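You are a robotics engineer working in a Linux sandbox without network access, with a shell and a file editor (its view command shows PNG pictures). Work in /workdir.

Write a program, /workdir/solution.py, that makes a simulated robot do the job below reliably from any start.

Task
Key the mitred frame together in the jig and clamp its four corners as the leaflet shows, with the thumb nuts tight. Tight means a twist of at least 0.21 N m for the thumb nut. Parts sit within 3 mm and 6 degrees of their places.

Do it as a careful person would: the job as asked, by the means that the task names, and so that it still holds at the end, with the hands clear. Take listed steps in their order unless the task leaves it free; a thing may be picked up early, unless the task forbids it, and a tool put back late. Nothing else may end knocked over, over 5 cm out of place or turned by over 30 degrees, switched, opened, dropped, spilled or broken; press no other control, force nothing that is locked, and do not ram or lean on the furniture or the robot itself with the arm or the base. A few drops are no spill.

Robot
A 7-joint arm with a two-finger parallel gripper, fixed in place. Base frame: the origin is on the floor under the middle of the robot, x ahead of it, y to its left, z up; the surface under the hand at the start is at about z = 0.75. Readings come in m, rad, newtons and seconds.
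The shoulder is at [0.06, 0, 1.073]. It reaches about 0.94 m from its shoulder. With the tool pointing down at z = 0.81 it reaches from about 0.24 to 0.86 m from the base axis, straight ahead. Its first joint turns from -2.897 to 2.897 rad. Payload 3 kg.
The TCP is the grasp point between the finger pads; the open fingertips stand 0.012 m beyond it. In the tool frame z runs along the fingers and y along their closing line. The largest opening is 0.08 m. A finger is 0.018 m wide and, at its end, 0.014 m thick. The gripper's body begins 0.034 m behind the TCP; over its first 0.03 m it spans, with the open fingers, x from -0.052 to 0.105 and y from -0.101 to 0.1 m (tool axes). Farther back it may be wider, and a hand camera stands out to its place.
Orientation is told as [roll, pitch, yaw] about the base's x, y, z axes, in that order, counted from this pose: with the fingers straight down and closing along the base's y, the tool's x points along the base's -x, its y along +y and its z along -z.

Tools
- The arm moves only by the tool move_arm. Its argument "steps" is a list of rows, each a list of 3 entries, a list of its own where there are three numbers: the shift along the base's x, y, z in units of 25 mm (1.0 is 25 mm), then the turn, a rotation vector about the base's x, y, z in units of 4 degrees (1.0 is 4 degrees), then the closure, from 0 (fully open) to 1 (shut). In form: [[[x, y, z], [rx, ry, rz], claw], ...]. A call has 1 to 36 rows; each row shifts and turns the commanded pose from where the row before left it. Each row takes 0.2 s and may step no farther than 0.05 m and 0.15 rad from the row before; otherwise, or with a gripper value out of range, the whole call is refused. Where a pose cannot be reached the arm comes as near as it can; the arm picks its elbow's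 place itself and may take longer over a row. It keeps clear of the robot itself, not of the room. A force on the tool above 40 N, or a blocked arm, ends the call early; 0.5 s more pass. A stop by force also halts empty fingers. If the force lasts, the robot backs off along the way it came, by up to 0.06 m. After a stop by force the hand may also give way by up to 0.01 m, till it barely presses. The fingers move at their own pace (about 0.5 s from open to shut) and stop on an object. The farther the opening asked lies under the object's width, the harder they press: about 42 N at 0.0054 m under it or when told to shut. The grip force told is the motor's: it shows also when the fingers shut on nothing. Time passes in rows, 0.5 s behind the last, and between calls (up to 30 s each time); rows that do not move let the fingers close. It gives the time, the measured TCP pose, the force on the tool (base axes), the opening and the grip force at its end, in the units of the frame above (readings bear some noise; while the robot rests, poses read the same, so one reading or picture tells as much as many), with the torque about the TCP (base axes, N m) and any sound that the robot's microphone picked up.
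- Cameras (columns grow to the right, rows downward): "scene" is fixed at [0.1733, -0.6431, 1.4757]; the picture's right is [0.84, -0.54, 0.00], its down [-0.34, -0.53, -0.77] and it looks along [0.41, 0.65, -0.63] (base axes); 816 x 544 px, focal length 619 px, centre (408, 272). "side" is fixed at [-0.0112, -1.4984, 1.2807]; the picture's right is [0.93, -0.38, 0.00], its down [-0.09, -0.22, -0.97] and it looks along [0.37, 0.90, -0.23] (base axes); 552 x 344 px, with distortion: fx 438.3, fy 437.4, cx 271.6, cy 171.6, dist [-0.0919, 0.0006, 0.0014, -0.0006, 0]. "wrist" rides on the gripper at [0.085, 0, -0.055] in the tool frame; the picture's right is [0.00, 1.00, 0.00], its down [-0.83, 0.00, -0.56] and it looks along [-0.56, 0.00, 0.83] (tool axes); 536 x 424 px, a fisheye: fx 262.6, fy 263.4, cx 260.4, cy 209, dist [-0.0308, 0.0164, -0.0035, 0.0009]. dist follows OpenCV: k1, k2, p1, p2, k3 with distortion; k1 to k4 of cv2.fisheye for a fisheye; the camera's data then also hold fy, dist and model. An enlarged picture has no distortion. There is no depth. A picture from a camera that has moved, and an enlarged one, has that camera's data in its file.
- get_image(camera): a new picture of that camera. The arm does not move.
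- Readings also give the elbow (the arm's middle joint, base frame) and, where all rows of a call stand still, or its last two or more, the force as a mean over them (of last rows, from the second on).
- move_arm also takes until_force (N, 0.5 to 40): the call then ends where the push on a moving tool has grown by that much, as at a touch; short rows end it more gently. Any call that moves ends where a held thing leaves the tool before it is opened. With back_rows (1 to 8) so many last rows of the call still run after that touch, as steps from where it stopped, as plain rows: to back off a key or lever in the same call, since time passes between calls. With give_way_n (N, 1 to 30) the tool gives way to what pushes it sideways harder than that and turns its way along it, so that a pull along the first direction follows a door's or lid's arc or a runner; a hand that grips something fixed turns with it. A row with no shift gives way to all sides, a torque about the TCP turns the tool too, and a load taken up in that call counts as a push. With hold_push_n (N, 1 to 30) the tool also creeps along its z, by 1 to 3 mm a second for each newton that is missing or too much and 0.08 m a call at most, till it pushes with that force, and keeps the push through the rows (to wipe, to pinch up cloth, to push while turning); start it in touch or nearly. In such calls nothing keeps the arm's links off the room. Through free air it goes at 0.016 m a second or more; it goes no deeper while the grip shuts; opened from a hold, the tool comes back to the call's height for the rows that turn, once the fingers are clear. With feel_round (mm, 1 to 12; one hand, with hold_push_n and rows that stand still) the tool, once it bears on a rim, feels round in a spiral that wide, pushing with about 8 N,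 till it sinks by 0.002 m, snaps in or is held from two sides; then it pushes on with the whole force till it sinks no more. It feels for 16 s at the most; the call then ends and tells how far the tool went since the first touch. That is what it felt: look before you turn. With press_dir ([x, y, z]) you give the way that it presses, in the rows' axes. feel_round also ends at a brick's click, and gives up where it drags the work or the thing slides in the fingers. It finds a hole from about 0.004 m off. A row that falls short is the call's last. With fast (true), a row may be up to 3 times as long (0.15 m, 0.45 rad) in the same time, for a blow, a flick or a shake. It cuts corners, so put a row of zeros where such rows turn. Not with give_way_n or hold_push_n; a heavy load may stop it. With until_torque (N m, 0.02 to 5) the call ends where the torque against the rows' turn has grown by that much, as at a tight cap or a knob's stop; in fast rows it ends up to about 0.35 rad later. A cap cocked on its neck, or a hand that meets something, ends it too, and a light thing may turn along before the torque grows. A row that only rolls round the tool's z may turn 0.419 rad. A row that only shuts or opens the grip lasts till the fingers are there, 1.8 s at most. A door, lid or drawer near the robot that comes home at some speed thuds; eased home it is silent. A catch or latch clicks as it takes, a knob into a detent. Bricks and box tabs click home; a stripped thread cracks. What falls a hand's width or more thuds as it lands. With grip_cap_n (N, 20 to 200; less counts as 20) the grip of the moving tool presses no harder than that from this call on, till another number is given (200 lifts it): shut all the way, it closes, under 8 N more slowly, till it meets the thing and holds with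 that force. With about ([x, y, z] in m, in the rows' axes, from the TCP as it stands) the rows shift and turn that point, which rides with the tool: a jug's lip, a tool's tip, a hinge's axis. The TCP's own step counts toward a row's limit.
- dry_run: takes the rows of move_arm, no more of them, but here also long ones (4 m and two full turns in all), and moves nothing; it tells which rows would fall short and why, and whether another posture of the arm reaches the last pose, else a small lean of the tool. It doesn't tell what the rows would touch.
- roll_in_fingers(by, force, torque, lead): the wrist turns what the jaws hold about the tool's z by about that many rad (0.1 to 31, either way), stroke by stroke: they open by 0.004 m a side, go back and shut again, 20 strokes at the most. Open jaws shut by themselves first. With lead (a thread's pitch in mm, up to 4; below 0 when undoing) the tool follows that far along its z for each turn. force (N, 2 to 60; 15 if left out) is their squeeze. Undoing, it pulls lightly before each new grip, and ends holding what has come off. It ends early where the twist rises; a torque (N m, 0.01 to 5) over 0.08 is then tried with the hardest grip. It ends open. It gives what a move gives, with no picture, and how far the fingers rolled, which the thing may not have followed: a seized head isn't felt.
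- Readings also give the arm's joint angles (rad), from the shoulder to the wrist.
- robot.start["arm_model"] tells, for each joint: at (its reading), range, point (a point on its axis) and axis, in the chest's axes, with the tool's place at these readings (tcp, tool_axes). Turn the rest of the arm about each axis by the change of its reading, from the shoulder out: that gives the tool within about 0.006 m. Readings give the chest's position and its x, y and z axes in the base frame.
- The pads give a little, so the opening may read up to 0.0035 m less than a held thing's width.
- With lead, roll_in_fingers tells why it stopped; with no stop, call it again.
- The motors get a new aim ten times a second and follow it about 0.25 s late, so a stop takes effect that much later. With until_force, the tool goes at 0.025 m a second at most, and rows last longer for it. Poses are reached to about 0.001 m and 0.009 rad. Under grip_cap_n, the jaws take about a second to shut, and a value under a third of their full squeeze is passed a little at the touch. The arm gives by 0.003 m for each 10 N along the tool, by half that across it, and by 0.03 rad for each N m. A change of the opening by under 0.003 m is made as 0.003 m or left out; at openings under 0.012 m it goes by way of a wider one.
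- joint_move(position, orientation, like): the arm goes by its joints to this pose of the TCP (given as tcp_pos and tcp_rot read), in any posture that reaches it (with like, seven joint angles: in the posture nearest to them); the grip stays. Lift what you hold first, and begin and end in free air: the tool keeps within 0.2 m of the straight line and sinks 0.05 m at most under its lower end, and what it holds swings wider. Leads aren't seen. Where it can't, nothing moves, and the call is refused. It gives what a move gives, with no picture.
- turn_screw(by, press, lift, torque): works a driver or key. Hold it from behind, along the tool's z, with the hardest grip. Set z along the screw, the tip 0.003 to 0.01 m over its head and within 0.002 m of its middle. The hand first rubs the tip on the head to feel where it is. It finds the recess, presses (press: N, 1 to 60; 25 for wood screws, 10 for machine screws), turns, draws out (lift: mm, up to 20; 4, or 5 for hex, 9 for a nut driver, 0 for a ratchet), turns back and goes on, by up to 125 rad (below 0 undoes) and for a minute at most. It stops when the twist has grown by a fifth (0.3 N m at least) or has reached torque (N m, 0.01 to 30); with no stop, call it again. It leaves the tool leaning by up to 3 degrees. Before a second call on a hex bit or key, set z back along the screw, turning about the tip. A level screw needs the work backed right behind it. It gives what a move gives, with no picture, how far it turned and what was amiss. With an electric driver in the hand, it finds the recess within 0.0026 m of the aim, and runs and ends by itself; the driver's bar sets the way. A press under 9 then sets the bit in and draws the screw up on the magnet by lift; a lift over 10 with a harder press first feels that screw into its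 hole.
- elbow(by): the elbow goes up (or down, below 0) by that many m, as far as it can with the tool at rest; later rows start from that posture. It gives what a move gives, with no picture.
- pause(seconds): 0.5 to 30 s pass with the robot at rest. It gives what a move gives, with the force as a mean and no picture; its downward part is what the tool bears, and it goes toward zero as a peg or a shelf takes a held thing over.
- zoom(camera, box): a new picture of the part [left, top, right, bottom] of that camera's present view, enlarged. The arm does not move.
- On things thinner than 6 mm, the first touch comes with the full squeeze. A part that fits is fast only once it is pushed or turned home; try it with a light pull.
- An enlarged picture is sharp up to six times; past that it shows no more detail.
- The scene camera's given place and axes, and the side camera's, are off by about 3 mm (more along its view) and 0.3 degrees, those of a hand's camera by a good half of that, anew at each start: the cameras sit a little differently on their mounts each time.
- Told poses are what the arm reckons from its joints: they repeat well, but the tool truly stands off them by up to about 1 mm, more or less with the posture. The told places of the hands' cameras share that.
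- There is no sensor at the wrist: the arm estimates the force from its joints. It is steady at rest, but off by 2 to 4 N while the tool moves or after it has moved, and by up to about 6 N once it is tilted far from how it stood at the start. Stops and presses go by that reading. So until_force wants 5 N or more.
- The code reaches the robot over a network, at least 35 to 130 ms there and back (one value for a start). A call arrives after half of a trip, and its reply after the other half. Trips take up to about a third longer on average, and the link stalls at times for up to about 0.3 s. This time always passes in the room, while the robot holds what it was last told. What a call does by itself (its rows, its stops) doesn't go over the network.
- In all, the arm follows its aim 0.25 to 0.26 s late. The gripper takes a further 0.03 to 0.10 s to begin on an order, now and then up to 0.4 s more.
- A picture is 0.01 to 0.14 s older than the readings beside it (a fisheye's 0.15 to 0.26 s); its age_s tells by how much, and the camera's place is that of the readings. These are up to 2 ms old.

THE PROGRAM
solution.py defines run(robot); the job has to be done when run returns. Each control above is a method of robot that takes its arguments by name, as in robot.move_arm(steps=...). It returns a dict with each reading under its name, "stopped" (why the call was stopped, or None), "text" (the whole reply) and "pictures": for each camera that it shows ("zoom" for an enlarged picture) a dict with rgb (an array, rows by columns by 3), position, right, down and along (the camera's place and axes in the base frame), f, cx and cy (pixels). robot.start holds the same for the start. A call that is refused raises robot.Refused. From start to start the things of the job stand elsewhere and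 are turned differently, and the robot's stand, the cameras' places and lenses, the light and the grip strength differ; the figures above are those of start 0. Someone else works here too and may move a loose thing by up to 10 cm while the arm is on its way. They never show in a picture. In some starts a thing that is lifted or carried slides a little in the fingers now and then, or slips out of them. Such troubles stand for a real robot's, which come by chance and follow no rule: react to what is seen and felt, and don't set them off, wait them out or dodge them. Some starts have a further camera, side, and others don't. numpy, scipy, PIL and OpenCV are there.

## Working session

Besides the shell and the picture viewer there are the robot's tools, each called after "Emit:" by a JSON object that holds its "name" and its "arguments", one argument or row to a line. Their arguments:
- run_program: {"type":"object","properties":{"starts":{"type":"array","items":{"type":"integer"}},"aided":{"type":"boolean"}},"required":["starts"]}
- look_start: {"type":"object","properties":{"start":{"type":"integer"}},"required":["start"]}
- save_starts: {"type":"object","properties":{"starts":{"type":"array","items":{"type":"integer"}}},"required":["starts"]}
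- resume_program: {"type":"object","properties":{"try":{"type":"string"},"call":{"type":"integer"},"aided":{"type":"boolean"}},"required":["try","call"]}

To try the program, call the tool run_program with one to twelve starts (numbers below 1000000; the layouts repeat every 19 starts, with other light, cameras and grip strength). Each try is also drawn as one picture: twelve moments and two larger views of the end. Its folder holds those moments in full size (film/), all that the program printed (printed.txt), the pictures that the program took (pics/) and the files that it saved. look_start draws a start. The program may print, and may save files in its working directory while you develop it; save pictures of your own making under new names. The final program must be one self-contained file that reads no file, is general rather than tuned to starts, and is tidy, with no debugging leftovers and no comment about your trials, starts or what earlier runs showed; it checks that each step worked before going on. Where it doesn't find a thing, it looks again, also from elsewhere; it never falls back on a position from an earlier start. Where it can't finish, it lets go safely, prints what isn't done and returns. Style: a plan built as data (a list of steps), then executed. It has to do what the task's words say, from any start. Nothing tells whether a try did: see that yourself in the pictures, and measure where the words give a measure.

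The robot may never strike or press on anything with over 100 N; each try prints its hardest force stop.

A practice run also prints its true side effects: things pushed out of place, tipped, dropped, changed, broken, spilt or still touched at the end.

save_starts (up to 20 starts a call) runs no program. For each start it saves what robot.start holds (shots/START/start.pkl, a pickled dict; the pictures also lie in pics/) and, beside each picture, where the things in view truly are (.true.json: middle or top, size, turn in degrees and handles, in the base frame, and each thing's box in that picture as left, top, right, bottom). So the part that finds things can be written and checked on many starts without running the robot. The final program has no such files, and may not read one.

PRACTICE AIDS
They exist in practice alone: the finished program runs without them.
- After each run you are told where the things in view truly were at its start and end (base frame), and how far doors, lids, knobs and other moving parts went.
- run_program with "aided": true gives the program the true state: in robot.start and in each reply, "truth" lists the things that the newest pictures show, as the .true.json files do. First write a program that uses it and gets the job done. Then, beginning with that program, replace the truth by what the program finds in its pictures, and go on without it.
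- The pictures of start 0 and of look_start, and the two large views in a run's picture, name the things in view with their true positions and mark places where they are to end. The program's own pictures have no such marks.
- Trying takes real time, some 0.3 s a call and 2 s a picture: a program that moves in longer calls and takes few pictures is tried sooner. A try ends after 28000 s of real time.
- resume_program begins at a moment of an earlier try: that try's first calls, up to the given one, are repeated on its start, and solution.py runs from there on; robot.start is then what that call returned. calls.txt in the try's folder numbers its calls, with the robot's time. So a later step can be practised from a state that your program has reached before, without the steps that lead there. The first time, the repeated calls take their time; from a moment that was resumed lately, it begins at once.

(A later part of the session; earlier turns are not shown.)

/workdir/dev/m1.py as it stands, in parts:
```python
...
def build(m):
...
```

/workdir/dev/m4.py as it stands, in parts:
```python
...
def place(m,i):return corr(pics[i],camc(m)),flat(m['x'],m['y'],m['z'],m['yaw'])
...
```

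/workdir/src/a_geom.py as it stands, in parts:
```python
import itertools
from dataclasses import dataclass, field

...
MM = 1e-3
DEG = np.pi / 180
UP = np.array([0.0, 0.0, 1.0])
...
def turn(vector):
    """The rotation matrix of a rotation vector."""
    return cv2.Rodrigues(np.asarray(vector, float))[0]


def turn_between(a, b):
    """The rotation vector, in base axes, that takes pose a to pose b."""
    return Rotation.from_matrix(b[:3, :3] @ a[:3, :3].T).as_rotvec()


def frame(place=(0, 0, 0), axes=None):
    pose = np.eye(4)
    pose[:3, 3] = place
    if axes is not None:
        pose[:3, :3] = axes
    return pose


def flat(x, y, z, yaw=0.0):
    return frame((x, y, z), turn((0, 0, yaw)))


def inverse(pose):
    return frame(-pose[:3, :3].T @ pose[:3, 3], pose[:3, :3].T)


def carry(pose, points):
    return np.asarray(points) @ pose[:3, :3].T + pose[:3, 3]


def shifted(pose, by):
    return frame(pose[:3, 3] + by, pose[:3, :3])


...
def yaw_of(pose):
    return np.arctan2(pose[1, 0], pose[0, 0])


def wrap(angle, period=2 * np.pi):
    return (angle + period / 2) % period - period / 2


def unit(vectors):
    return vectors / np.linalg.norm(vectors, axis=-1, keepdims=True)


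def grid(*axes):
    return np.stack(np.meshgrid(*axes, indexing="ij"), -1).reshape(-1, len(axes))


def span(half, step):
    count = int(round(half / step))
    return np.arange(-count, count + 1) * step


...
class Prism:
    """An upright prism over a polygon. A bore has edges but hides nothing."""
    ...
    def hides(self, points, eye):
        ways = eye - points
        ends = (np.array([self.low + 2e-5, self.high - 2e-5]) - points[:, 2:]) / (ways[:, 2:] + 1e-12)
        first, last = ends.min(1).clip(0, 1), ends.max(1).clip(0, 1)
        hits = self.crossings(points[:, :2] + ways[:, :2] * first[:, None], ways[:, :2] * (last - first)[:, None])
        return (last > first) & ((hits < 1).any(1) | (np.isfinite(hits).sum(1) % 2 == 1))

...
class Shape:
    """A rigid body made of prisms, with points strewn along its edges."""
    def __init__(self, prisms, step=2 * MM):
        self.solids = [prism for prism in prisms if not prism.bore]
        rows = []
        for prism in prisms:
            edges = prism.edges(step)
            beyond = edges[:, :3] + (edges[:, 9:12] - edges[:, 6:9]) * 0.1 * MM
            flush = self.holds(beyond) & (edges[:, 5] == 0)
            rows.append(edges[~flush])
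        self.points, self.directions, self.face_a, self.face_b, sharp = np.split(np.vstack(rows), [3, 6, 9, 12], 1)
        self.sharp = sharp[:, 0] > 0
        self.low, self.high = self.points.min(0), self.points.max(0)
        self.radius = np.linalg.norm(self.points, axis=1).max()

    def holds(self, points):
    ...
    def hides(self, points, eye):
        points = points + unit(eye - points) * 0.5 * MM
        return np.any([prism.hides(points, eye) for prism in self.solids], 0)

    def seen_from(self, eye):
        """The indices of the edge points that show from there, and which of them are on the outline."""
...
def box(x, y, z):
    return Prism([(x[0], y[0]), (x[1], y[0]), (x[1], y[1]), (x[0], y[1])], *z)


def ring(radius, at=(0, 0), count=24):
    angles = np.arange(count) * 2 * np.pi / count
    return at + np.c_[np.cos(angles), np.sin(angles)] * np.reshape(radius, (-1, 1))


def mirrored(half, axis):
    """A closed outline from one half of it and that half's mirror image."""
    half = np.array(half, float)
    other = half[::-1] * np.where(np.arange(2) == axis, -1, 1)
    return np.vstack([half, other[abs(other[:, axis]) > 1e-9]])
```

View /workdir/viz/a.png

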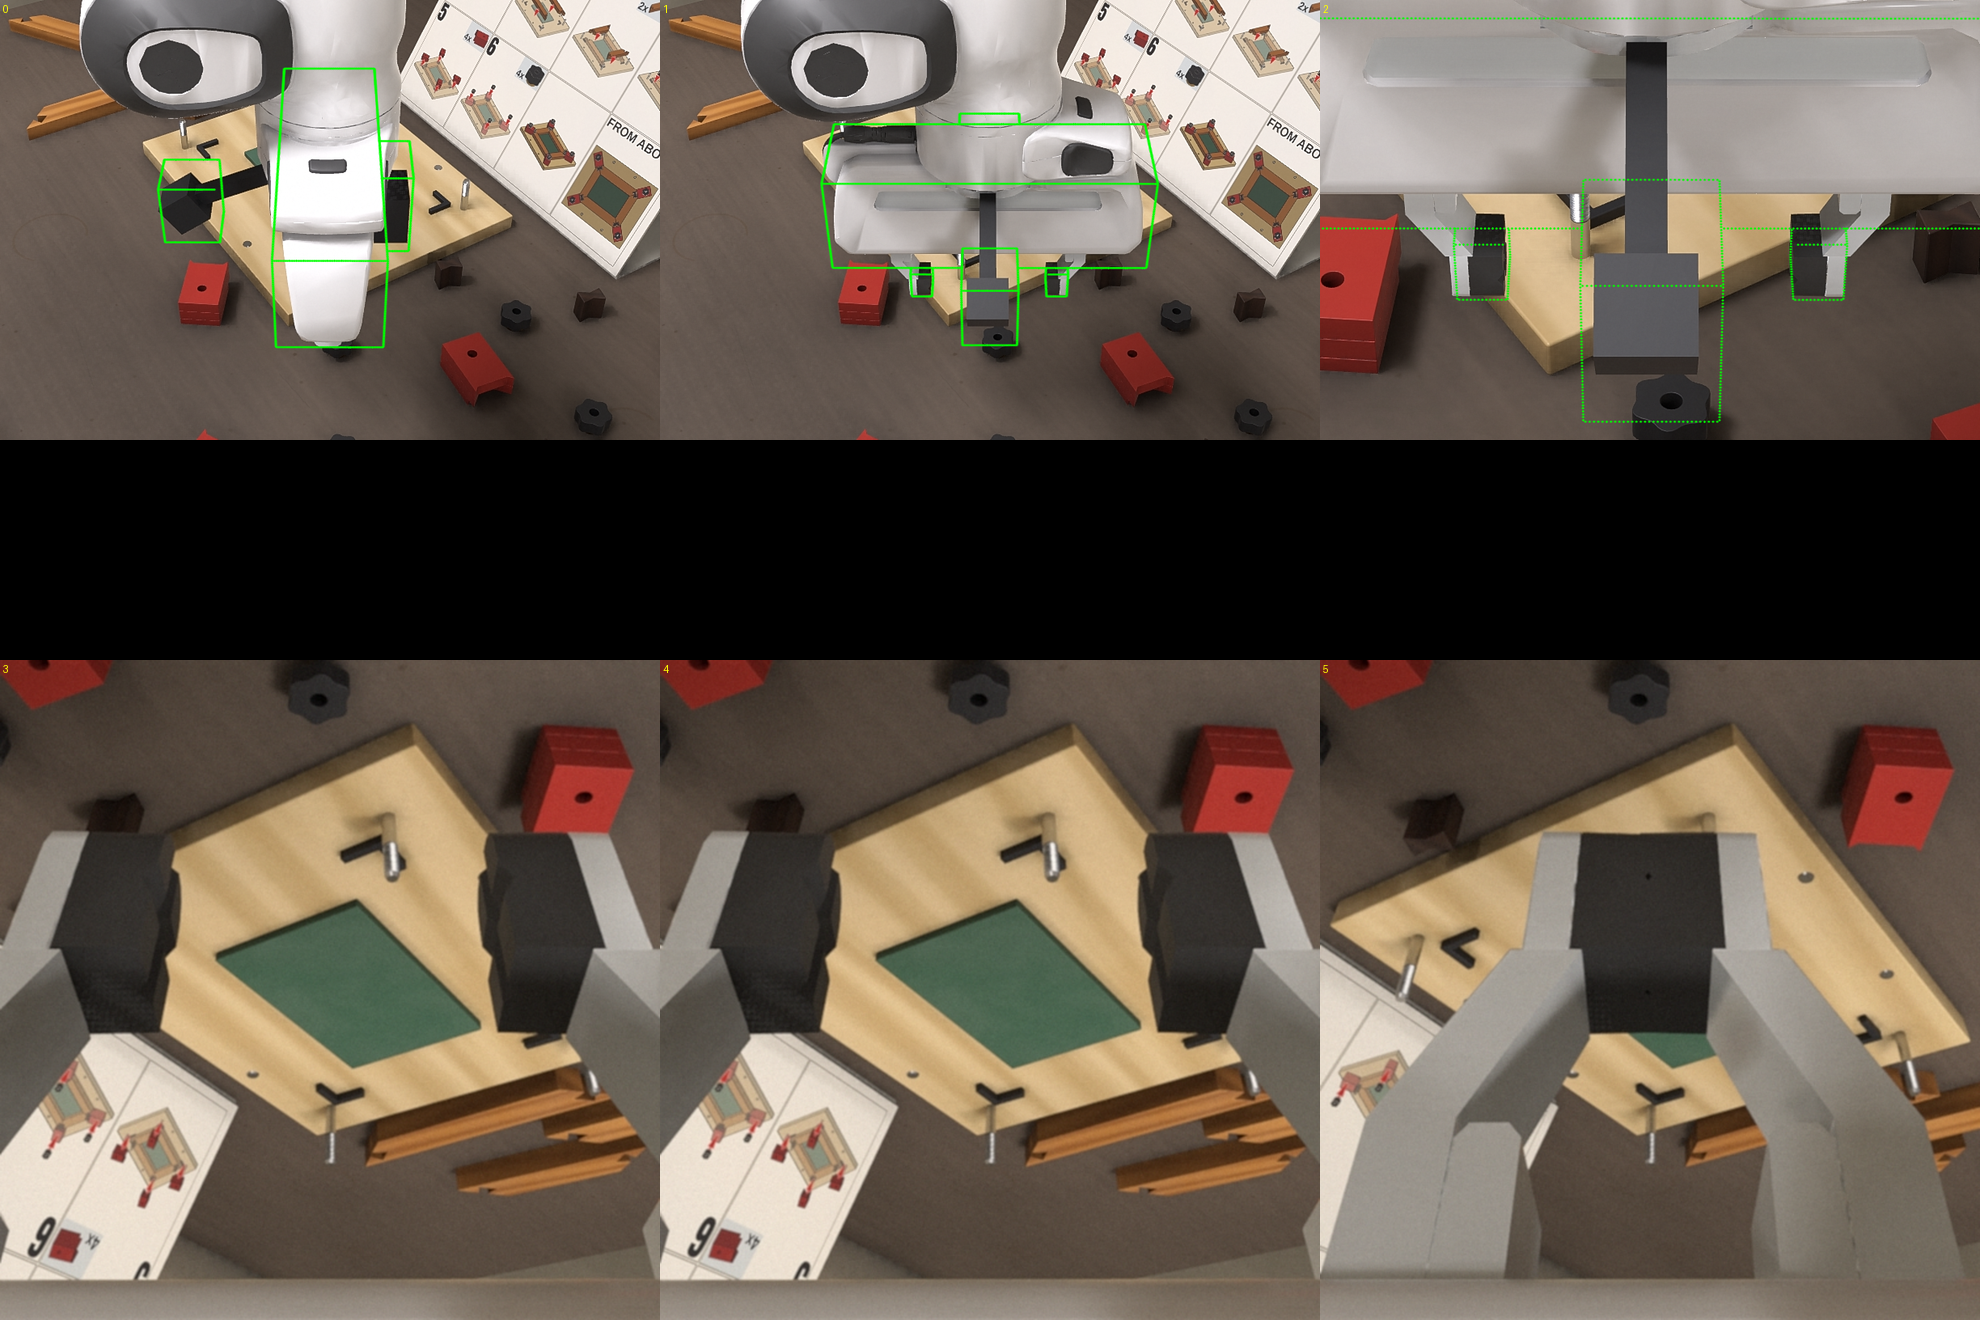

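View /workdir/viz/b.png

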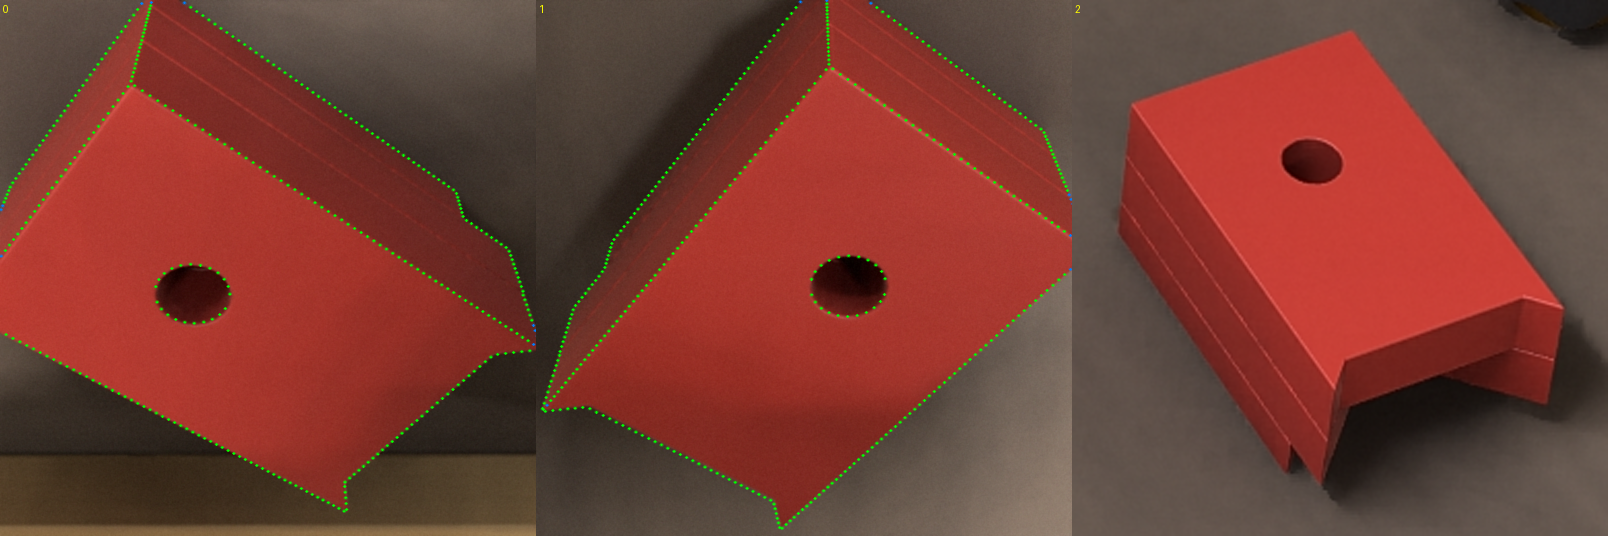

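```bash
cd /workdir
cat > src/b_parts.py <<'EOF'


# --------------------------------------------------------------------------- the things of the job

TABLE = 0.75
PLATE = 18 * MM                      # the jig's thickness
FENCE = 5 * MM                       # how high its pad and its corner fences stand
FRAME = np.array([90, 120]) * MM     # half the frame's outer size
WIDTH, THICK = 36 * MM, 18 * MM      # the moulding's section
STUD = np.array([105.6, 135.6]) * MM
STUD_TOP = 41 * MM
HOLD_DOWN_TOP = 30 * MM
CORNERS = [np.array(signs) for signs in ((1, 1), (1, -1), (-1, 1), (-1, -1))]


def moulding(half_length):
    """Lies along x with its long side towards -y; each mitre has half of a key's slot."""
    along, inward = np.array([-1, 1]) / 2 ** 0.5, np.array([-1, -1]) / 2 ** 0.5
    middle = np.array([half_length - WIDTH / 2, 0])
    slot = [middle + (along * a + inward * b) * MM for a, b in ((-4.55, 0), (-8.7, 12.4), (8.7, 12.4), (4.55, 0))]
    half = [(half_length, -WIDTH / 2), *slot, (half_length - WIDTH, WIDTH / 2)]
    return Shape([Prism(mirrored(half, 0), 0, THICK)])


def butterfly_key():
    half = np.array([(0, 4), (12, 8), (12, -8), (0, -4)]) * MM
    return Shape([Prism(mirrored(half, 0), 0, 28.8 * MM)], step=MM)


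def hold_down():
    """Its bore is at the origin and its notch opens towards +x."""
    layers = (((32.5, 20), (12.5, 0), 0, 7.3), ((41.6, 20), (21.6, 0), 7.3, 18), ((41.6, 20), (37, 15.4), 18, 30))
    prisms = [Prism(mirrored([(-22, 20), tip, notch], 1) * MM, low * MM, high * MM) for tip, notch, low, high in layers]
    return Shape(prisms + [Prism(ring(4.7 * MM), 0, HOLD_DOWN_TOP, bore=True)])


def thumb_nut():
    lobes = 14.7 * MM + 1.4 * MM * np.cos(np.arange(72) * np.pi / 6)
    return Shape([Prism(ring(lobes, count=72), 6.3 * MM, 19 * MM, smooth=True),
                  Prism(ring(10 * MM), 0, 6.3 * MM, smooth=True),
                  Prism(ring(4.4 * MM), 0, 19 * MM, bore=True)], step=1.5 * MM)


def jig_prisms():
    """The pad and the corner fences, on the plate's top."""
    fence = (FRAME + 0.5 * MM) + np.array([(0, 0), (0, -22.3), (5, -22.3), (5, 5), (-22.3, 5), (-22.3, 0)]) * MM
    x, y = FRAME - WIDTH - 0.5 * MM
    return [box((-x, x), (-y, y), (0, FENCE))] + [Prism(fence * signs, 0, FENCE) for signs in CORNERS]


JIG = Shape(jig_prisms())
JIG_PLATE = Shape([box((-0.145, 0.145), (-0.175, 0.175), (-PLATE, 0))], step=8 * MM)
STUDS = Shape([Prism(ring(4.3 * MM, STUD * signs, 12), 0, STUD_TOP, smooth=True) for signs in CORNERS])
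LEAFLET = Shape([box((0, 2 * MM), (-0.21, 0.21), (0, 0.3))], step=6 * MM)
LEAFLET_LEAN = frame(axes=turn((0, 30 * DEG, 0)))


@dataclass(eq=False)
class Kind:
    name: str
    count: int
    shape: Shape
    colour: str
    period: float       # turned by this much about its upright axis, it is the same
    closing: float      # the bearing, in its own axes, of the line along which it is gripped
    width: float        # its size along that line
    grip_at: tuple      # the TCP's place in its own axes
    slides: tuple       # other grips, as shifts along the tool's x


LONG = Kind("long moulding", 2, moulding(FRAME[1]), "orange", 360 * DEG, 90 * DEG, WIDTH,
            (0, 0, 19 * MM), (15, 0, 30, -15, 45, -30, -45))
SHORT = Kind("short moulding", 2, moulding(FRAME[0]), "orange", 360 * DEG, 90 * DEG, WIDTH,
             (0, 0, 19 * MM), (0, 15, -15, 30, -30))
KEY = Kind("butterfly key", 4, butterfly_key(), "dark", 180 * DEG, 0, 24 * MM, (0, 0, 31.5 * MM), (0,))
HOLD_DOWN = Kind("hold-down", 4, hold_down(), "red", 360 * DEG, 90 * DEG, 40 * MM,
                 (4 * MM, 0, 27 * MM), (0, 8, -8))
NUT = Kind("thumb nut", 4, thumb_nut(), "dark", 60 * DEG, 90 * DEG, 28 * MM, (0, 0, 17 * MM), (0,))
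KINDS = (LONG, SHORT, KEY, HOLD_DOWN, NUT)


@dataclass(eq=False)
class Part:
    kind: Kind
    pose: np.ndarray
    support: float = 0.0    # how much of its outline the last picture confirmed

    @property
    def body(self):
        return self.kind.shape, self.pose

    @property
    def middle(self):
        return carry(self.pose, self.kind.shape.middle)


# --------------------------------------------------------------------------- the hand

FINGERS_DOWN = np.diag([-1.0, 1.0, -1.0])
FULL_OPENING = 0.08
FINGERTIP = 12 * MM
MOUNT = frame((0.085, 0, -0.055), turn((0, -np.arctan2(0.085, 0.125), 0)) @ turn((0, 0, np.pi / 2)))
PALM = [((-24, 24), (-101, 101), (-62, -34)), ((-33, 33), (-104, 104), (-105, -62)),
        ((-53, -24), (-25, 25), (-100, -40)), ((73, 112), (-15, 15), (-88, -46)),
        ((33, 80), (-7, 7), (-110, -62)), ((-50, 50), (-95, 95), (-160, -105))]


def finger_boxes(opening):
    """The fingers' extents (x, y, z) in tool axes: first the two tips, then their two shanks."""
    return [np.array([(-wide, wide), sorted(side * (opening / MM / 2 + np.array(thick))), long]) * MM
            for wide, thick, long in ((9, (0, 14), (-9, 12)), (10.5, (5, 26), (-36, -9))) for side in (1, -1)]


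def hand_shape(opening):
    """What the hand hides from its own camera."""
    grown = np.array([-1, 1]) * 1.2 * MM
    fingers = [box(*(extents + grown)) for extents in finger_boxes(opening)]
    return Shape(fingers + [box((-0.021, 0.021), (-0.105, 0.105), (-0.06, -0.0355))], step=1)
EOF
python3 - <<'EOF'
s=open('/workdir/src/a_geom.py').read()
s=s.replace("""        self.low, self.high = self.points.min(0), self.points.max(0)
        self.radius = np.linalg.norm(self.points, axis=1).max()
""","""        self.corners = np.array([(*corner, z) for prism in self.solids
                                 for corner in prism.outline for z in (prism.low, prism.high)])
        self.extents = np.c_[self.corners.min(0), self.corners.max(0)]
        self.middle = self.extents.mean(1)
        self.radius = np.linalg.norm(self.corners - self.middle, axis=1).max()
""")
s=s.replace("""        points = points + unit(eye - points) * 0.5 * MM
        return np.any([prism.hides(points, eye) for prism in self.solids], 0)
""","""        \"\"\"Which of the points it hides from the eye.\"\"\"
        ways = unit(eye - points)
        near = np.linalg.norm(np.cross(self.middle - points, ways), axis=1) < self.radius
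        if near.any():
            starts = points[near] + ways[near] * 0.5 * MM
            near[near] = np.any([prism.hides(starts, eye) for prism in self.solids], 0)
        return near
""")
open('/workdir/src/a_geom.py','w').write(s)
EOF
cat > src/c_vision.py <<'EOF'


# --------------------------------------------------------------------------- pictures

class View:
    """A picture and the camera that took it; the pose's axes are right, down and along."""

    def __init__(self, rgb, pose, focal, centre, fisheye=None, hand=None, opening=FULL_OPENING):
        self.rgb, self.pose, self.fisheye = rgb, pose, fisheye
        self.focal, self.centre = np.array(focal, float), np.array(centre, float)
        self.size = np.array(rgb.shape[1::-1])
        self.hand, self.opening = hand, opening

    @property
    def eye(self):
        return self.pose[:3, 3]

    @cached_property
    def smooth(self):
        return cv2.GaussianBlur(self.rgb.astype(np.float32), (0, 0), 0.7)

    @cached_property
    def grain(self):
        """The usual size of a slope in the picture where there is no edge."""
        return max(0.25, 0.6 * float(np.median(np.linalg.norm(np.diff(self.smooth[::5], axis=1), axis=2))))

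    @cached_property
    def fingers(self):
        return hand_shape(self.opening)

    def project(self, points):
        local = (np.asarray(points) - self.eye) @ self.pose[:3, :3]
        if self.fisheye is None:
            return local[..., :2] / np.maximum(local[..., 2:], 1e-4) * self.focal + self.centre
        off_axis = np.linalg.norm(local[..., :2], axis=-1, keepdims=True) + 1e-12
        angle = np.arctan2(off_axis, local[..., 2:]).clip(0, 1.6)
        bent = angle * np.polyval([*self.fisheye[::-1], 1], angle ** 2)
        return local[..., :2] / off_axis * bent * self.focal + self.centre

    def motion(self, points):
        """The points' pixels, and how these move (2 by 3) as the points do."""
        pixels = self.project(points)
        return pixels, np.stack([self.project(points + step) - pixels for step in np.eye(3) * 1e-5], -1) / 1e-5

    def scale(self, point):
        """Pixels to the metre at a point."""
        return float(np.sqrt(np.prod(np.linalg.svd(self.motion(np.array([point]))[1][0], compute_uv=False))))

    def covers(self, points):
        pixels = self.project(points)
        inside = ((pixels > 4) & (pixels < self.size - 4)).all(-1)
        if self.fisheye is not None:
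            inside &= np.linalg.norm((pixels - self.centre) / self.focal, axis=-1) < 1.0
        return inside

    def shows(self, points, hiders=()):
        """Which points are in the picture, with neither the hand nor a hider (shape, pose) before them."""
        seen = self.covers(points)
        for shape, pose in [*hiders, (self.fingers, self.hand)]:
            back = inverse(pose)
            seen[seen] = ~shape.hides(carry(back, points[seen]), carry(back, self.eye))
        return seen

    def edges(self, shape, pose, hiders=(), most=500, creases=True):
        """The body's edge points that show, their directions, and which of them are on its outline."""
        chosen, outline = shape.seen_from(carry(inverse(pose), self.eye))
        keep = np.flatnonzero(self.shows(carry(pose, shape.points[chosen]), hiders) & (outline | creases))
        keep = keep[np.linspace(0, len(keep) - 1, min(most, len(keep))).astype(int)]
        return carry(pose, shape.points[chosen[keep]]), shape.directions[chosen[keep]] @ pose[:3, :3].T, outline[keep]


def sample(image, pixels):
    pixels = (pixels - 0.5).astype(np.float32)
    return cv2.remap(image, pixels[..., 0], pixels[..., 1], cv2.INTER_LINEAR, borderMode=cv2.BORDER_REPLICATE)


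def across(motion, directions):
    """Unit vectors of the picture, along and across edges of these directions."""
    along = unit(np.einsum("nij,nj->ni", motion, directions) + 1e-12)
    return along, along[:, ::-1] * [1, -1]


# --------------------------------------------------------------------------- fitting shapes to pictures

@dataclass
class Marks:
    """Edge points of a model, each with how far along its normal the picture has that edge."""
    points: np.ndarray
    normals: np.ndarray
    offsets: np.ndarray     # NaN where no edge was found
    pixel: np.ndarray       # the size of a pixel there
    outline: np.ndarray

    def levers(self, pivot):
        """How the offsets change as the body shifts and turns in the pivot's axes."""
        axes = pivot[:3, :3]
        return np.c_[self.normals @ axes, np.cross(self.points - pivot[:3, 3], self.normals) @ axes]

    @staticmethod
    def joined(several):
        return Marks(*(np.concatenate(column) for column in zip(*(vars(marks).values() for marks in several))))


def find_edges(view, points, directions, outline, reach):
    """Looks across each edge, as far as reach, for the picture's edge."""
    if not len(points):
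        return Marks(points, points, np.zeros(0), np.zeros(0), outline)
    pixels, motion = view.motion(points)
    along, normal = across(motion, directions)
    gain = np.einsum("ni,nij->nj", normal, motion)
    pixel = 1 / np.linalg.norm(gain, axis=1)
    limit = np.clip(reach / pixel, 2.0, 40.0)[:, None]
    steps = span(limit.max() + 1.5, 0.5)
    line = pixels[:, None] + normal[:, None] * steps[:, None]
    profile = np.mean([sample(view.smooth, line + along[:, None] * aside) for aside in (-2, -1, 0, 1, 2)], 0)
    slope = np.linalg.norm(profile[:, 2:] - profile[:, :-2], axis=2)
    before, here, after, steps = slope[:, :-2], slope[:, 1:-1], slope[:, 2:], steps[2:-2]
    peaks = (here >= before) & (here > after) & (here > 2.5 * view.grain) & (abs(steps) <= limit)
    merit = peaks * np.sqrt(here) * np.exp(-0.7 * (steps / limit) ** 2)
    best = (np.arange(len(points)), merit.argmax(1))
    finer = 0.25 * (before[best] - after[best]) / np.minimum(before[best] - 2 * here[best] + after[best], -1e-6)
    offsets = np.where(merit[best] > 0, (steps[best[1]] + finer) * pixel, np.nan)
    return Marks(points, gain * pixel[:, None], offsets, pixel, outline)


def settle_on(marks, levers, spread, so_far, reach):
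    """The small move that lays the marks on their edges; it sets outliers aside and heeds the spread."""
    found = np.isfinite(marks.offsets)
    levers, offsets, pixel = levers[found] * spread, marks.offsets[found], marks.pixel[found]
    trust = np.where(marks.outline[found], 1, 0.3) / (0.4 * pixel + 0.05 * MM) ** 2 / 8
    so_far = so_far / np.maximum(spread, 1e-12)
    step = np.zeros(len(spread))
    for tolerance in np.geomspace(reach, reach / 4, 6):
        weights = trust / (1 + ((offsets - levers @ step) / np.maximum(tolerance, 0.5 * pixel)) ** 2) ** 2
        normal = levers.T @ (levers * weights[:, None]) + np.eye(len(spread))
        step = np.linalg.solve(normal, levers.T @ (weights * offsets) - so_far)
    return step * spread


def nudge(pivot, move):
    """The motion, in the base frame, of a shift and a turn that are given in the pivot's axes."""
    return pivot @ frame(move[:3], turn(move[3:])) @ inverse(pivot)


def leeway(x=0, y=0, z=0, roll=0, pitch=0, yaw=0):
    """How far a pose may be off, from mm and degrees."""
    return np.array([x * MM, y * MM, z * MM, roll * DEG, pitch * DEG, yaw * DEG])


def mark_bodies(views, bodies, hiders, reach, creases):
    return Marks.joined([find_edges(view, *view.edges(*body, [*hiders, *bodies[:i], *bodies[i + 1:]],
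                                                      creases=creases), reach)
                         for view in views for i, body in enumerate(bodies)])


def support_of(views, bodies, hiders=()):
    """The share of the bodies' outline that the pictures confirm."""
    marks = mark_bodies(views, bodies, hiders, 0.8 * MM, False)
    close = abs(marks.offsets) < np.maximum(0.35 * MM, 0.9 * marks.pixel)
    return close.sum() / max(len(close), 25)


def fit(views, bodies, pivot, spread, hiders=(), reach=2 * MM):
    """The motion that lays the bodies (shape, pose), moved as one, on the pictures, and its support."""
    move = np.zeros(6)
    for reach in [*np.geomspace(reach, 0.5 * MM, 4), 0.4 * MM]:
        moved = [(shape, nudge(pivot, move) @ pose) for shape, pose in bodies]
        marks = mark_bodies(views, moved, hiders, reach, reach < 0.6 * MM)
        move += settle_on(marks, marks.levers(shifted(pivot, pivot[:3, :3] @ move[:3])), spread, move, reach)
    motion = nudge(pivot, move)
    return motion, support_of(views, [(shape, motion @ pose) for shape, pose in bodies], hiders)


def edge_field(image, blur, floor):
    """For each pixel, twice the bearing of the edge there, as a vector that is the longer the clearer it is."""
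    image = cv2.GaussianBlur(image.astype(np.float32), (0, 0), max(0.6, blur / 2))
    dy, dx = (slope.reshape(*image.shape[:2], -1) for slope in np.gradient(image, axis=(0, 1)))
    xx, yy, xy = (dx * dx).sum(2), (dy * dy).sum(2), (dx * dy).sum(2)
    strength = xx + yy + (floor / max(1.0, blur)) ** 2
    return cv2.GaussianBlur(np.dstack([(xx - yy) / strength, 2 * xy / strength]), (0, 0), max(0.5, blur / 2))


def scan(view, edges, shape, poses, shifts, hiders=(), best=3):
    """Tries each pose at each shift against an edge field; gives the best (score, pose), one for a pose."""
    found = []
    for pose in poses:
        points, directions, _ = view.edges(shape, pose, hiders, most=110, creases=False)
        if len(points) < 15:
            continue
        pixels, motion = view.motion(points)
        x, y = across(motion, directions)[1].T
        tried = pixels + np.einsum("nij,sj->sni", motion, shifts)
        scores = np.einsum("snk,nk->s", sample(edges, tried), np.c_[x * x - y * y, 2 * x * y]) / len(points)
        found.append((scores.max(), shifted(pose, shifts[scores.argmax()])))
    return sorted(found, key=lambda entry: -entry[0])[:best]


def upright_at(point):
    return flat(*point)


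def fit_lying(views, shape, pose, hiders=(), reach=2 * MM):
    """Fits a body that keeps its height and lies as it does; gives (support, pose)."""
    pivot = frame(carry(pose, shape.middle))
    motion, support = fit(views, [(shape, pose)], pivot, leeway(5, 5, yaw=10), hiders, reach)
    return support, motion @ pose


def spun(shape, pose, angle):
    """The pose turned about the upright through the body's middle."""
    return nudge(frame(carry(pose, shape.middle)), leeway(yaw=angle / DEG)) @ pose


def search_lying(view, shape, pose, distance, swing, hiders=(), step=1.2 * MM):
    """Looks for a body within a distance and a swing of a pose; gives (support, pose)."""
    edges = edge_field(view.rgb, step * view.scale(carry(pose, shape.middle)), 6 * view.grain)
    poses = [spun(shape, pose, angle) for angle in span(swing, 1.6 * step / shape.radius)]
    shifts = grid(span(distance, step), span(distance, step), [0])
    fits = [fit_lying([view], shape, guess, hiders, 1.3 * step) for _, guess in scan(view, edges, shape, poses, shifts, hiders)]
    return max(fits, key=lambda entry: entry[0], default=(0.0, pose))


# --------------------------------------------------------------------------- the table from above

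class TopView(View):
    """A picture redrawn as if its camera looked straight down, with maps of the colours of the job."""
    CELL = 2 * MM

    def __init__(self, view, reach=0.42):
        cells = int(2 * reach / self.CELL)
        depth = view.eye[2] - TABLE - 15 * MM
        ahead = view.pose[:3, 2] * [1, 1, 0] * 0.15
        middle = np.array([*view.eye[:2], TABLE + 15 * MM]) + ahead
        offsets = (np.arange(cells) + 0.5 - cells / 2) * self.CELL
        self.ground = middle + np.dstack([*np.meshgrid(offsets, -offsets), np.zeros((cells, cells))])
        super().__init__(sample(view.rgb, view.project(self.ground)), frame(view.eye, np.diag([1.0, -1.0, -1.0])),
                         [depth / self.CELL] * 2, cells / 2 - ahead[:2] * [1, -1] / self.CELL,
                         hand=view.hand, opening=view.opening)
        self.source = view
        coarse = self.ground[2::4, 2::4]
        shown = view.shows(coarse.reshape(-1, 3)).reshape(coarse.shape[:2]).astype(np.uint8)
        self.valid = cv2.resize(cv2.erode(shown, np.ones((3, 3))), (cells, cells), interpolation=cv2.INTER_NEAREST) > 0
        self.colours = self.sort_colours()

    def covers(self, points):
        return super().covers(points) & self.source.covers(points)

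    def sort_colours(self):
        """Each colour is judged against the table's own, which takes out the camera's cast."""
        logs = np.log(self.smooth + 8)
        beneath = np.linalg.norm(self.ground[..., :2] - [0.6, 0.05], axis=2) < 0.48
        usual = self.valid & beneath & (logs[..., 0] - logs[..., 2] < 0.42)
        usual &= logs.mean(2) < np.percentile(logs.mean(2)[usual], 30) + 0.35
        logs -= np.median(logs[usual], 0)
        light, redness, yellowness = logs.mean(2), logs[..., 0] - logs[..., 1], logs[..., 1] - logs[..., 2]
        colours = {"red": (redness > 0.42) & (yellowness < 0.45 * redness),
                   "orange": (redness > 0.17) & (yellowness > 0.22) & (yellowness > 0.6 * redness),
                   "green": redness < -0.2,
                   "white": (light > 0.42) & (abs(redness) < 0.2) & (yellowness < 0.14)}
        levels = np.clip(light * 60 + 128, 0, 255).astype(np.uint8)
        plain = self.valid & (light < 0.4) & ~colours["red"] & ~colours["orange"]
        around = cv2.medianBlur(np.where(plain, levels, 128).astype(np.uint8), 35)
        colours["dark"] = (levels < around - 15.0) & ~colours["red"] & ~colours["orange"]
        return {name: mask & self.valid for name, mask in colours.items()}

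    def footprint(self, shape, pose, margin=0.0):
        """The cells that a body covers in the picture."""
        mask = np.zeros(self.valid.shape, np.uint8)
        for prism in shape.solids:
            corners = [(*corner, z) for corner in prism.outline for z in (prism.low, prism.high)]
            pixels = self.project(carry(pose, corners)).clip(-5000, 5000)
            cv2.fillConvexPoly(mask, cv2.convexHull(pixels.astype(np.int32)), 1)
        size = 2 * int(margin / self.CELL) + 1
        return cv2.dilate(mask, cv2.getStructuringElement(cv2.MORPH_ELLIPSE, (size, size))) > 0

    def patches(self, mask, least):
        """The connected patches of a mask that have at least this area, each as a mask, the largest first."""
        mask = cv2.morphologyEx(mask.astype(np.uint8), cv2.MORPH_OPEN, np.ones((3, 3)))
        count, labels, stats, _ = cv2.connectedComponentsWithStats(mask)
        areas = stats[:, cv2.CC_STAT_AREA] * self.CELL ** 2
        return [labels == k for k in sorted(range(1, count), key=lambda k: -areas[k]) if areas[k] >= least]
EOF
sed -i 's/^from dataclasses import dataclass, field/from dataclasses import dataclass, field\nfrom functools import cached_property/' src/a_geom.py
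cat > src/d_arm.py <<'EOF'


# --------------------------------------------------------------------------- the arm

SHOULDER = np.array([0.06, 0.0, 1.073])
ROLL_RANGE = (-108 * DEG, 198 * DEG)    # the hand's yaw, counted from the bearing of its place
STILL = [0.0, 0.0, 0.0]


def hand_pose(place, yaw, lean=STILL):
    """Fingers down, turned by yaw and then leant by a level rotation vector."""
    return frame(place, turn(lean) @ turn((0, 0, yaw)) @ FINGERS_DOWN)


def bearing(place):
    return np.arctan2(place[1] - SHOULDER[1], place[0] - SHOULDER[0])


def yaw_and_lean(hand):
    """The inverse of hand_pose, with the yaw that the wrist's range has."""
    axis = np.cross(-UP, hand[:3, 2])
    lean = axis / max(np.linalg.norm(axis), 1e-9) * np.arccos(np.clip(-hand[2, 2], -1, 1))
    middle = bearing(hand[:3, 3]) + np.mean(ROLL_RANGE)
    return middle + wrap(yaw_of(turn(-lean) @ hand[:3, :3] @ FINGERS_DOWN) - middle), lean


def reach_left(hand):
    """By how much the arm could still stretch with the hand there; below 0 it cannot take that pose."""
    flange = hand[:3, 3] - 0.207 * hand[:3, 2] - SHOULDER
    along = flange @ hand[:3, 2]
    wrist = np.hypot(along, np.sqrt(flange @ flange - along ** 2) - 0.088)
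    roll = yaw_and_lean(hand)[0] - bearing(hand[:3, 3])
    return min(0.719 - wrist, wrist - 0.24) if ROLL_RANGE[0] <= roll <= ROLL_RANGE[1] else -1.0


def between(start, goal, stride=0.035, swing=0.11, ease=True):
    """The poses of a straight move, the goal included, on which the wrist stays in its range."""
    (yaw_a, lean_a), (yaw_b, lean_b) = yaw_and_lean(start), yaw_and_lean(goal)
    way = goal[:3, 3] - start[:3, 3]
    turned = np.hypot(yaw_b - yaw_a, np.linalg.norm(lean_b - lean_a))
    count = max(1, int(np.ceil(max(np.linalg.norm(way) / stride, turned / swing) - 1e-6)))
    weights = np.r_[0.4, np.ones(count - 1), 0.6] if ease and count > 1 else np.ones(count)
    return [hand_pose(start[:3, 3] + way * share, yaw_a + (yaw_b - yaw_a) * share, lean_a + (lean_b - lean_a) * share)
            for share in np.cumsum(weights) / weights.sum()]


class Arm:
    """The robot's controls, with all poses in the frame in which its hand camera is told."""

    def __init__(self, robot):
        self.robot, self.reading = robot, robot.start
        self.lens = robot.start["pictures"]["wrist"]
        self.camera_error = np.eye(4)       # the camera's true pose, from its told one
        self.offset = np.zeros(3)           # the hand's place as its camera tells it, from the TCP's reading
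        self.closure = 0.0
        self.aim = self.told                # where the rows have sent the TCP, in the terms of the readings
        self.view_from(self.lens)

    @property
    def told(self):
        axes = Rotation.from_euler("xyz", self.reading["tcp_rot"]).as_matrix()
        return frame(self.reading["tcp_pos"], axes @ FINGERS_DOWN)

    @property
    def hand(self):
        return shifted(self.told, self.offset)

    @property
    def goal(self):
        return shifted(self.aim, self.offset)

    @property
    def opening(self):
        return self.reading["gripper_width"]

    def run(self, poses, rest=0, **options):
        """Goes through the poses, a row for each; tells whether it got to the end."""
        aims = [self.aim] + [shifted(pose, -self.offset) for pose in poses]
        rows = [[((b[:3, 3] - a[:3, 3]) / 0.025).tolist(), (turn_between(a, b) / (4 * DEG)).tolist(), self.closure]
                for a, b in zip(aims, aims[1:])] + [[STILL, STILL, self.closure]] * rest
        for first in range(0, len(rows), 36):
            self.reading = self.robot.move_arm(steps=rows[first:first + 36], **options)
            if self.reading["stopped"]:
                self.aim = self.told
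                return False
        self.aim = aims[-1]
        return True

    def move(self, *goals, stride=0.035, rest=0, **options):
        poses = [self.goal]
        for goal in goals:
            poses += between(poses[-1], goal, stride)
        return self.run(poses[1:], rest, **options)

    def feel_to(self, goal, force=6.0, stride=4 * MM):
        """A slow move that ends at a touch; tells whether it got to the goal untouched."""
        return self.run(between(self.goal, goal, stride, ease=False), until_force=force)

    def set_opening(self, opening):
        self.closure = float(np.clip(1 - opening / FULL_OPENING, 0, 1))

    def grip(self, opening):
        self.set_opening(opening)
        self.run([], rest=1)

    def rest(self, seconds=0.5):
        self.reading = self.robot.pause(seconds=seconds)

    def view_from(self, picture):
        told = frame(picture["position"], np.array([picture["right"], picture["down"], picture["along"]]).T)
        told[:3, :3] = Rotation.from_matrix(told[:3, :3]).as_matrix()
        hand = told @ inverse(MOUNT)
        self.offset = hand[:3, 3] - self.told[:3, 3]
        return View(picture["rgb"], told @ self.camera_error, (picture["f"], picture.get("fy", picture["f"])),
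                    (picture["cx"], picture["cy"]), picture["dist"] if picture.get("model") == "fisheye" else None,
                    hand, self.opening)

    def look(self):
        return self.view_from(self.robot.get_image(camera="wrist")["pictures"]["wrist"])

    def zoom(self, points, margin=5 * MM):
        """An enlarged picture of the points and a margin round them, as far as the camera has them in view."""
        lens = self.lens
        whole = View(lens["rgb"], self.hand @ MOUNT @ self.camera_error, (lens["f"], lens["fy"]),
                     (lens["cx"], lens["cy"]), lens["dist"])
        points = np.reshape(points, (-1, 3))
        pixels = whole.project((points[:, None] + np.vstack([np.eye(3), -np.eye(3)]) * margin).reshape(-1, 3))
        low, high = (np.clip(end, [40, 0], whole.size - [40, 30]) for end in (pixels.min(0), pixels.max(0)))
        half = np.clip((high - low).max() / 2, 44, 170)
        middle = np.clip((low + high) / 2, half, whole.size - half)
        window = [int(value) for value in (*(middle - half), *(middle + half))]
        return self.view_from(self.robot.zoom(camera="wrist", box=window)["pictures"]["zoom"])
EOF
cat > dev/build.py <<'EOF'
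import sys,glob,os
src=''.join(open(f).read() for f in sorted(glob.glob('/workdir/src/[a-z]_*.py')))
open('/workdir/dev/sol.py','w').write(src)
tail=open(f'/workdir/dev/tail_{sys.argv[1]}.py').read() if len(sys.argv)>1 else ''
open('/workdir/solution.py','w').write(src+tail)
EOF
cat > dev/tail_collect.py <<'EOF'


def run(robot):
    arm=Arm(robot)
    for x,y in ((0.38,-0.25),(0.64,-0.25),(0.66,0.1),(0.6,0.45),(0.38,0.45),(0.38,0.1)):
        arm.move(hand_pose((x,y,1.04),0),rest=1);v=arm.look()
        top=TopView(v)
        g=top.patches(top.colours['green'],0.008)
        if y==0.1 and x>0.6:J=top.ground[g[0]].mean(0)
    J[2]=0.768;print('jig',np.round(J,3))
    for yaw in(-90,0,90,180):
        arm.move(hand_pose(J+[0,0,0.17],yaw*DEG),rest=1);arm.look();arm.zoom(carry(frame(J),JIG.solids[0].outline@np.eye(2,3)))
    for s in CORNERS:
        for yaw in(-45,45):
            c=J+np.r_[FRAME*s,0];arm.move(hand_pose(c+[0,0,0.075]-np.r_[s*0.015,0],yaw*DEG),rest=1);arm.zoom(c-np.r_[s*0.012,0],0.05)
    for k in range(3):
        g=hand_pose(J+[-0.1,0.01*k,0.12],0.3*k)
        arm.move(g);t=arm.reading['time_s']
        r=robot.joint_move(position=arm.aim[:3,3].tolist(),orientation=[0,0,0.3*k],like=arm.reading['joint angles']);arm.reading=r
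        print('jm %.1f s'%(r['time_s']-t),np.round((arm.told-arm.aim)[:3,3]*1e3,1),np.round(turn_between(arm.aim,arm.told)*1e3,1),r['stopped'])
EOF
python3 dev/build.py collect; cd dev; time python3 -c "import sol"
```

```text
real	0m0.455s
user	0m0.535s
sys	0m0.042s
```

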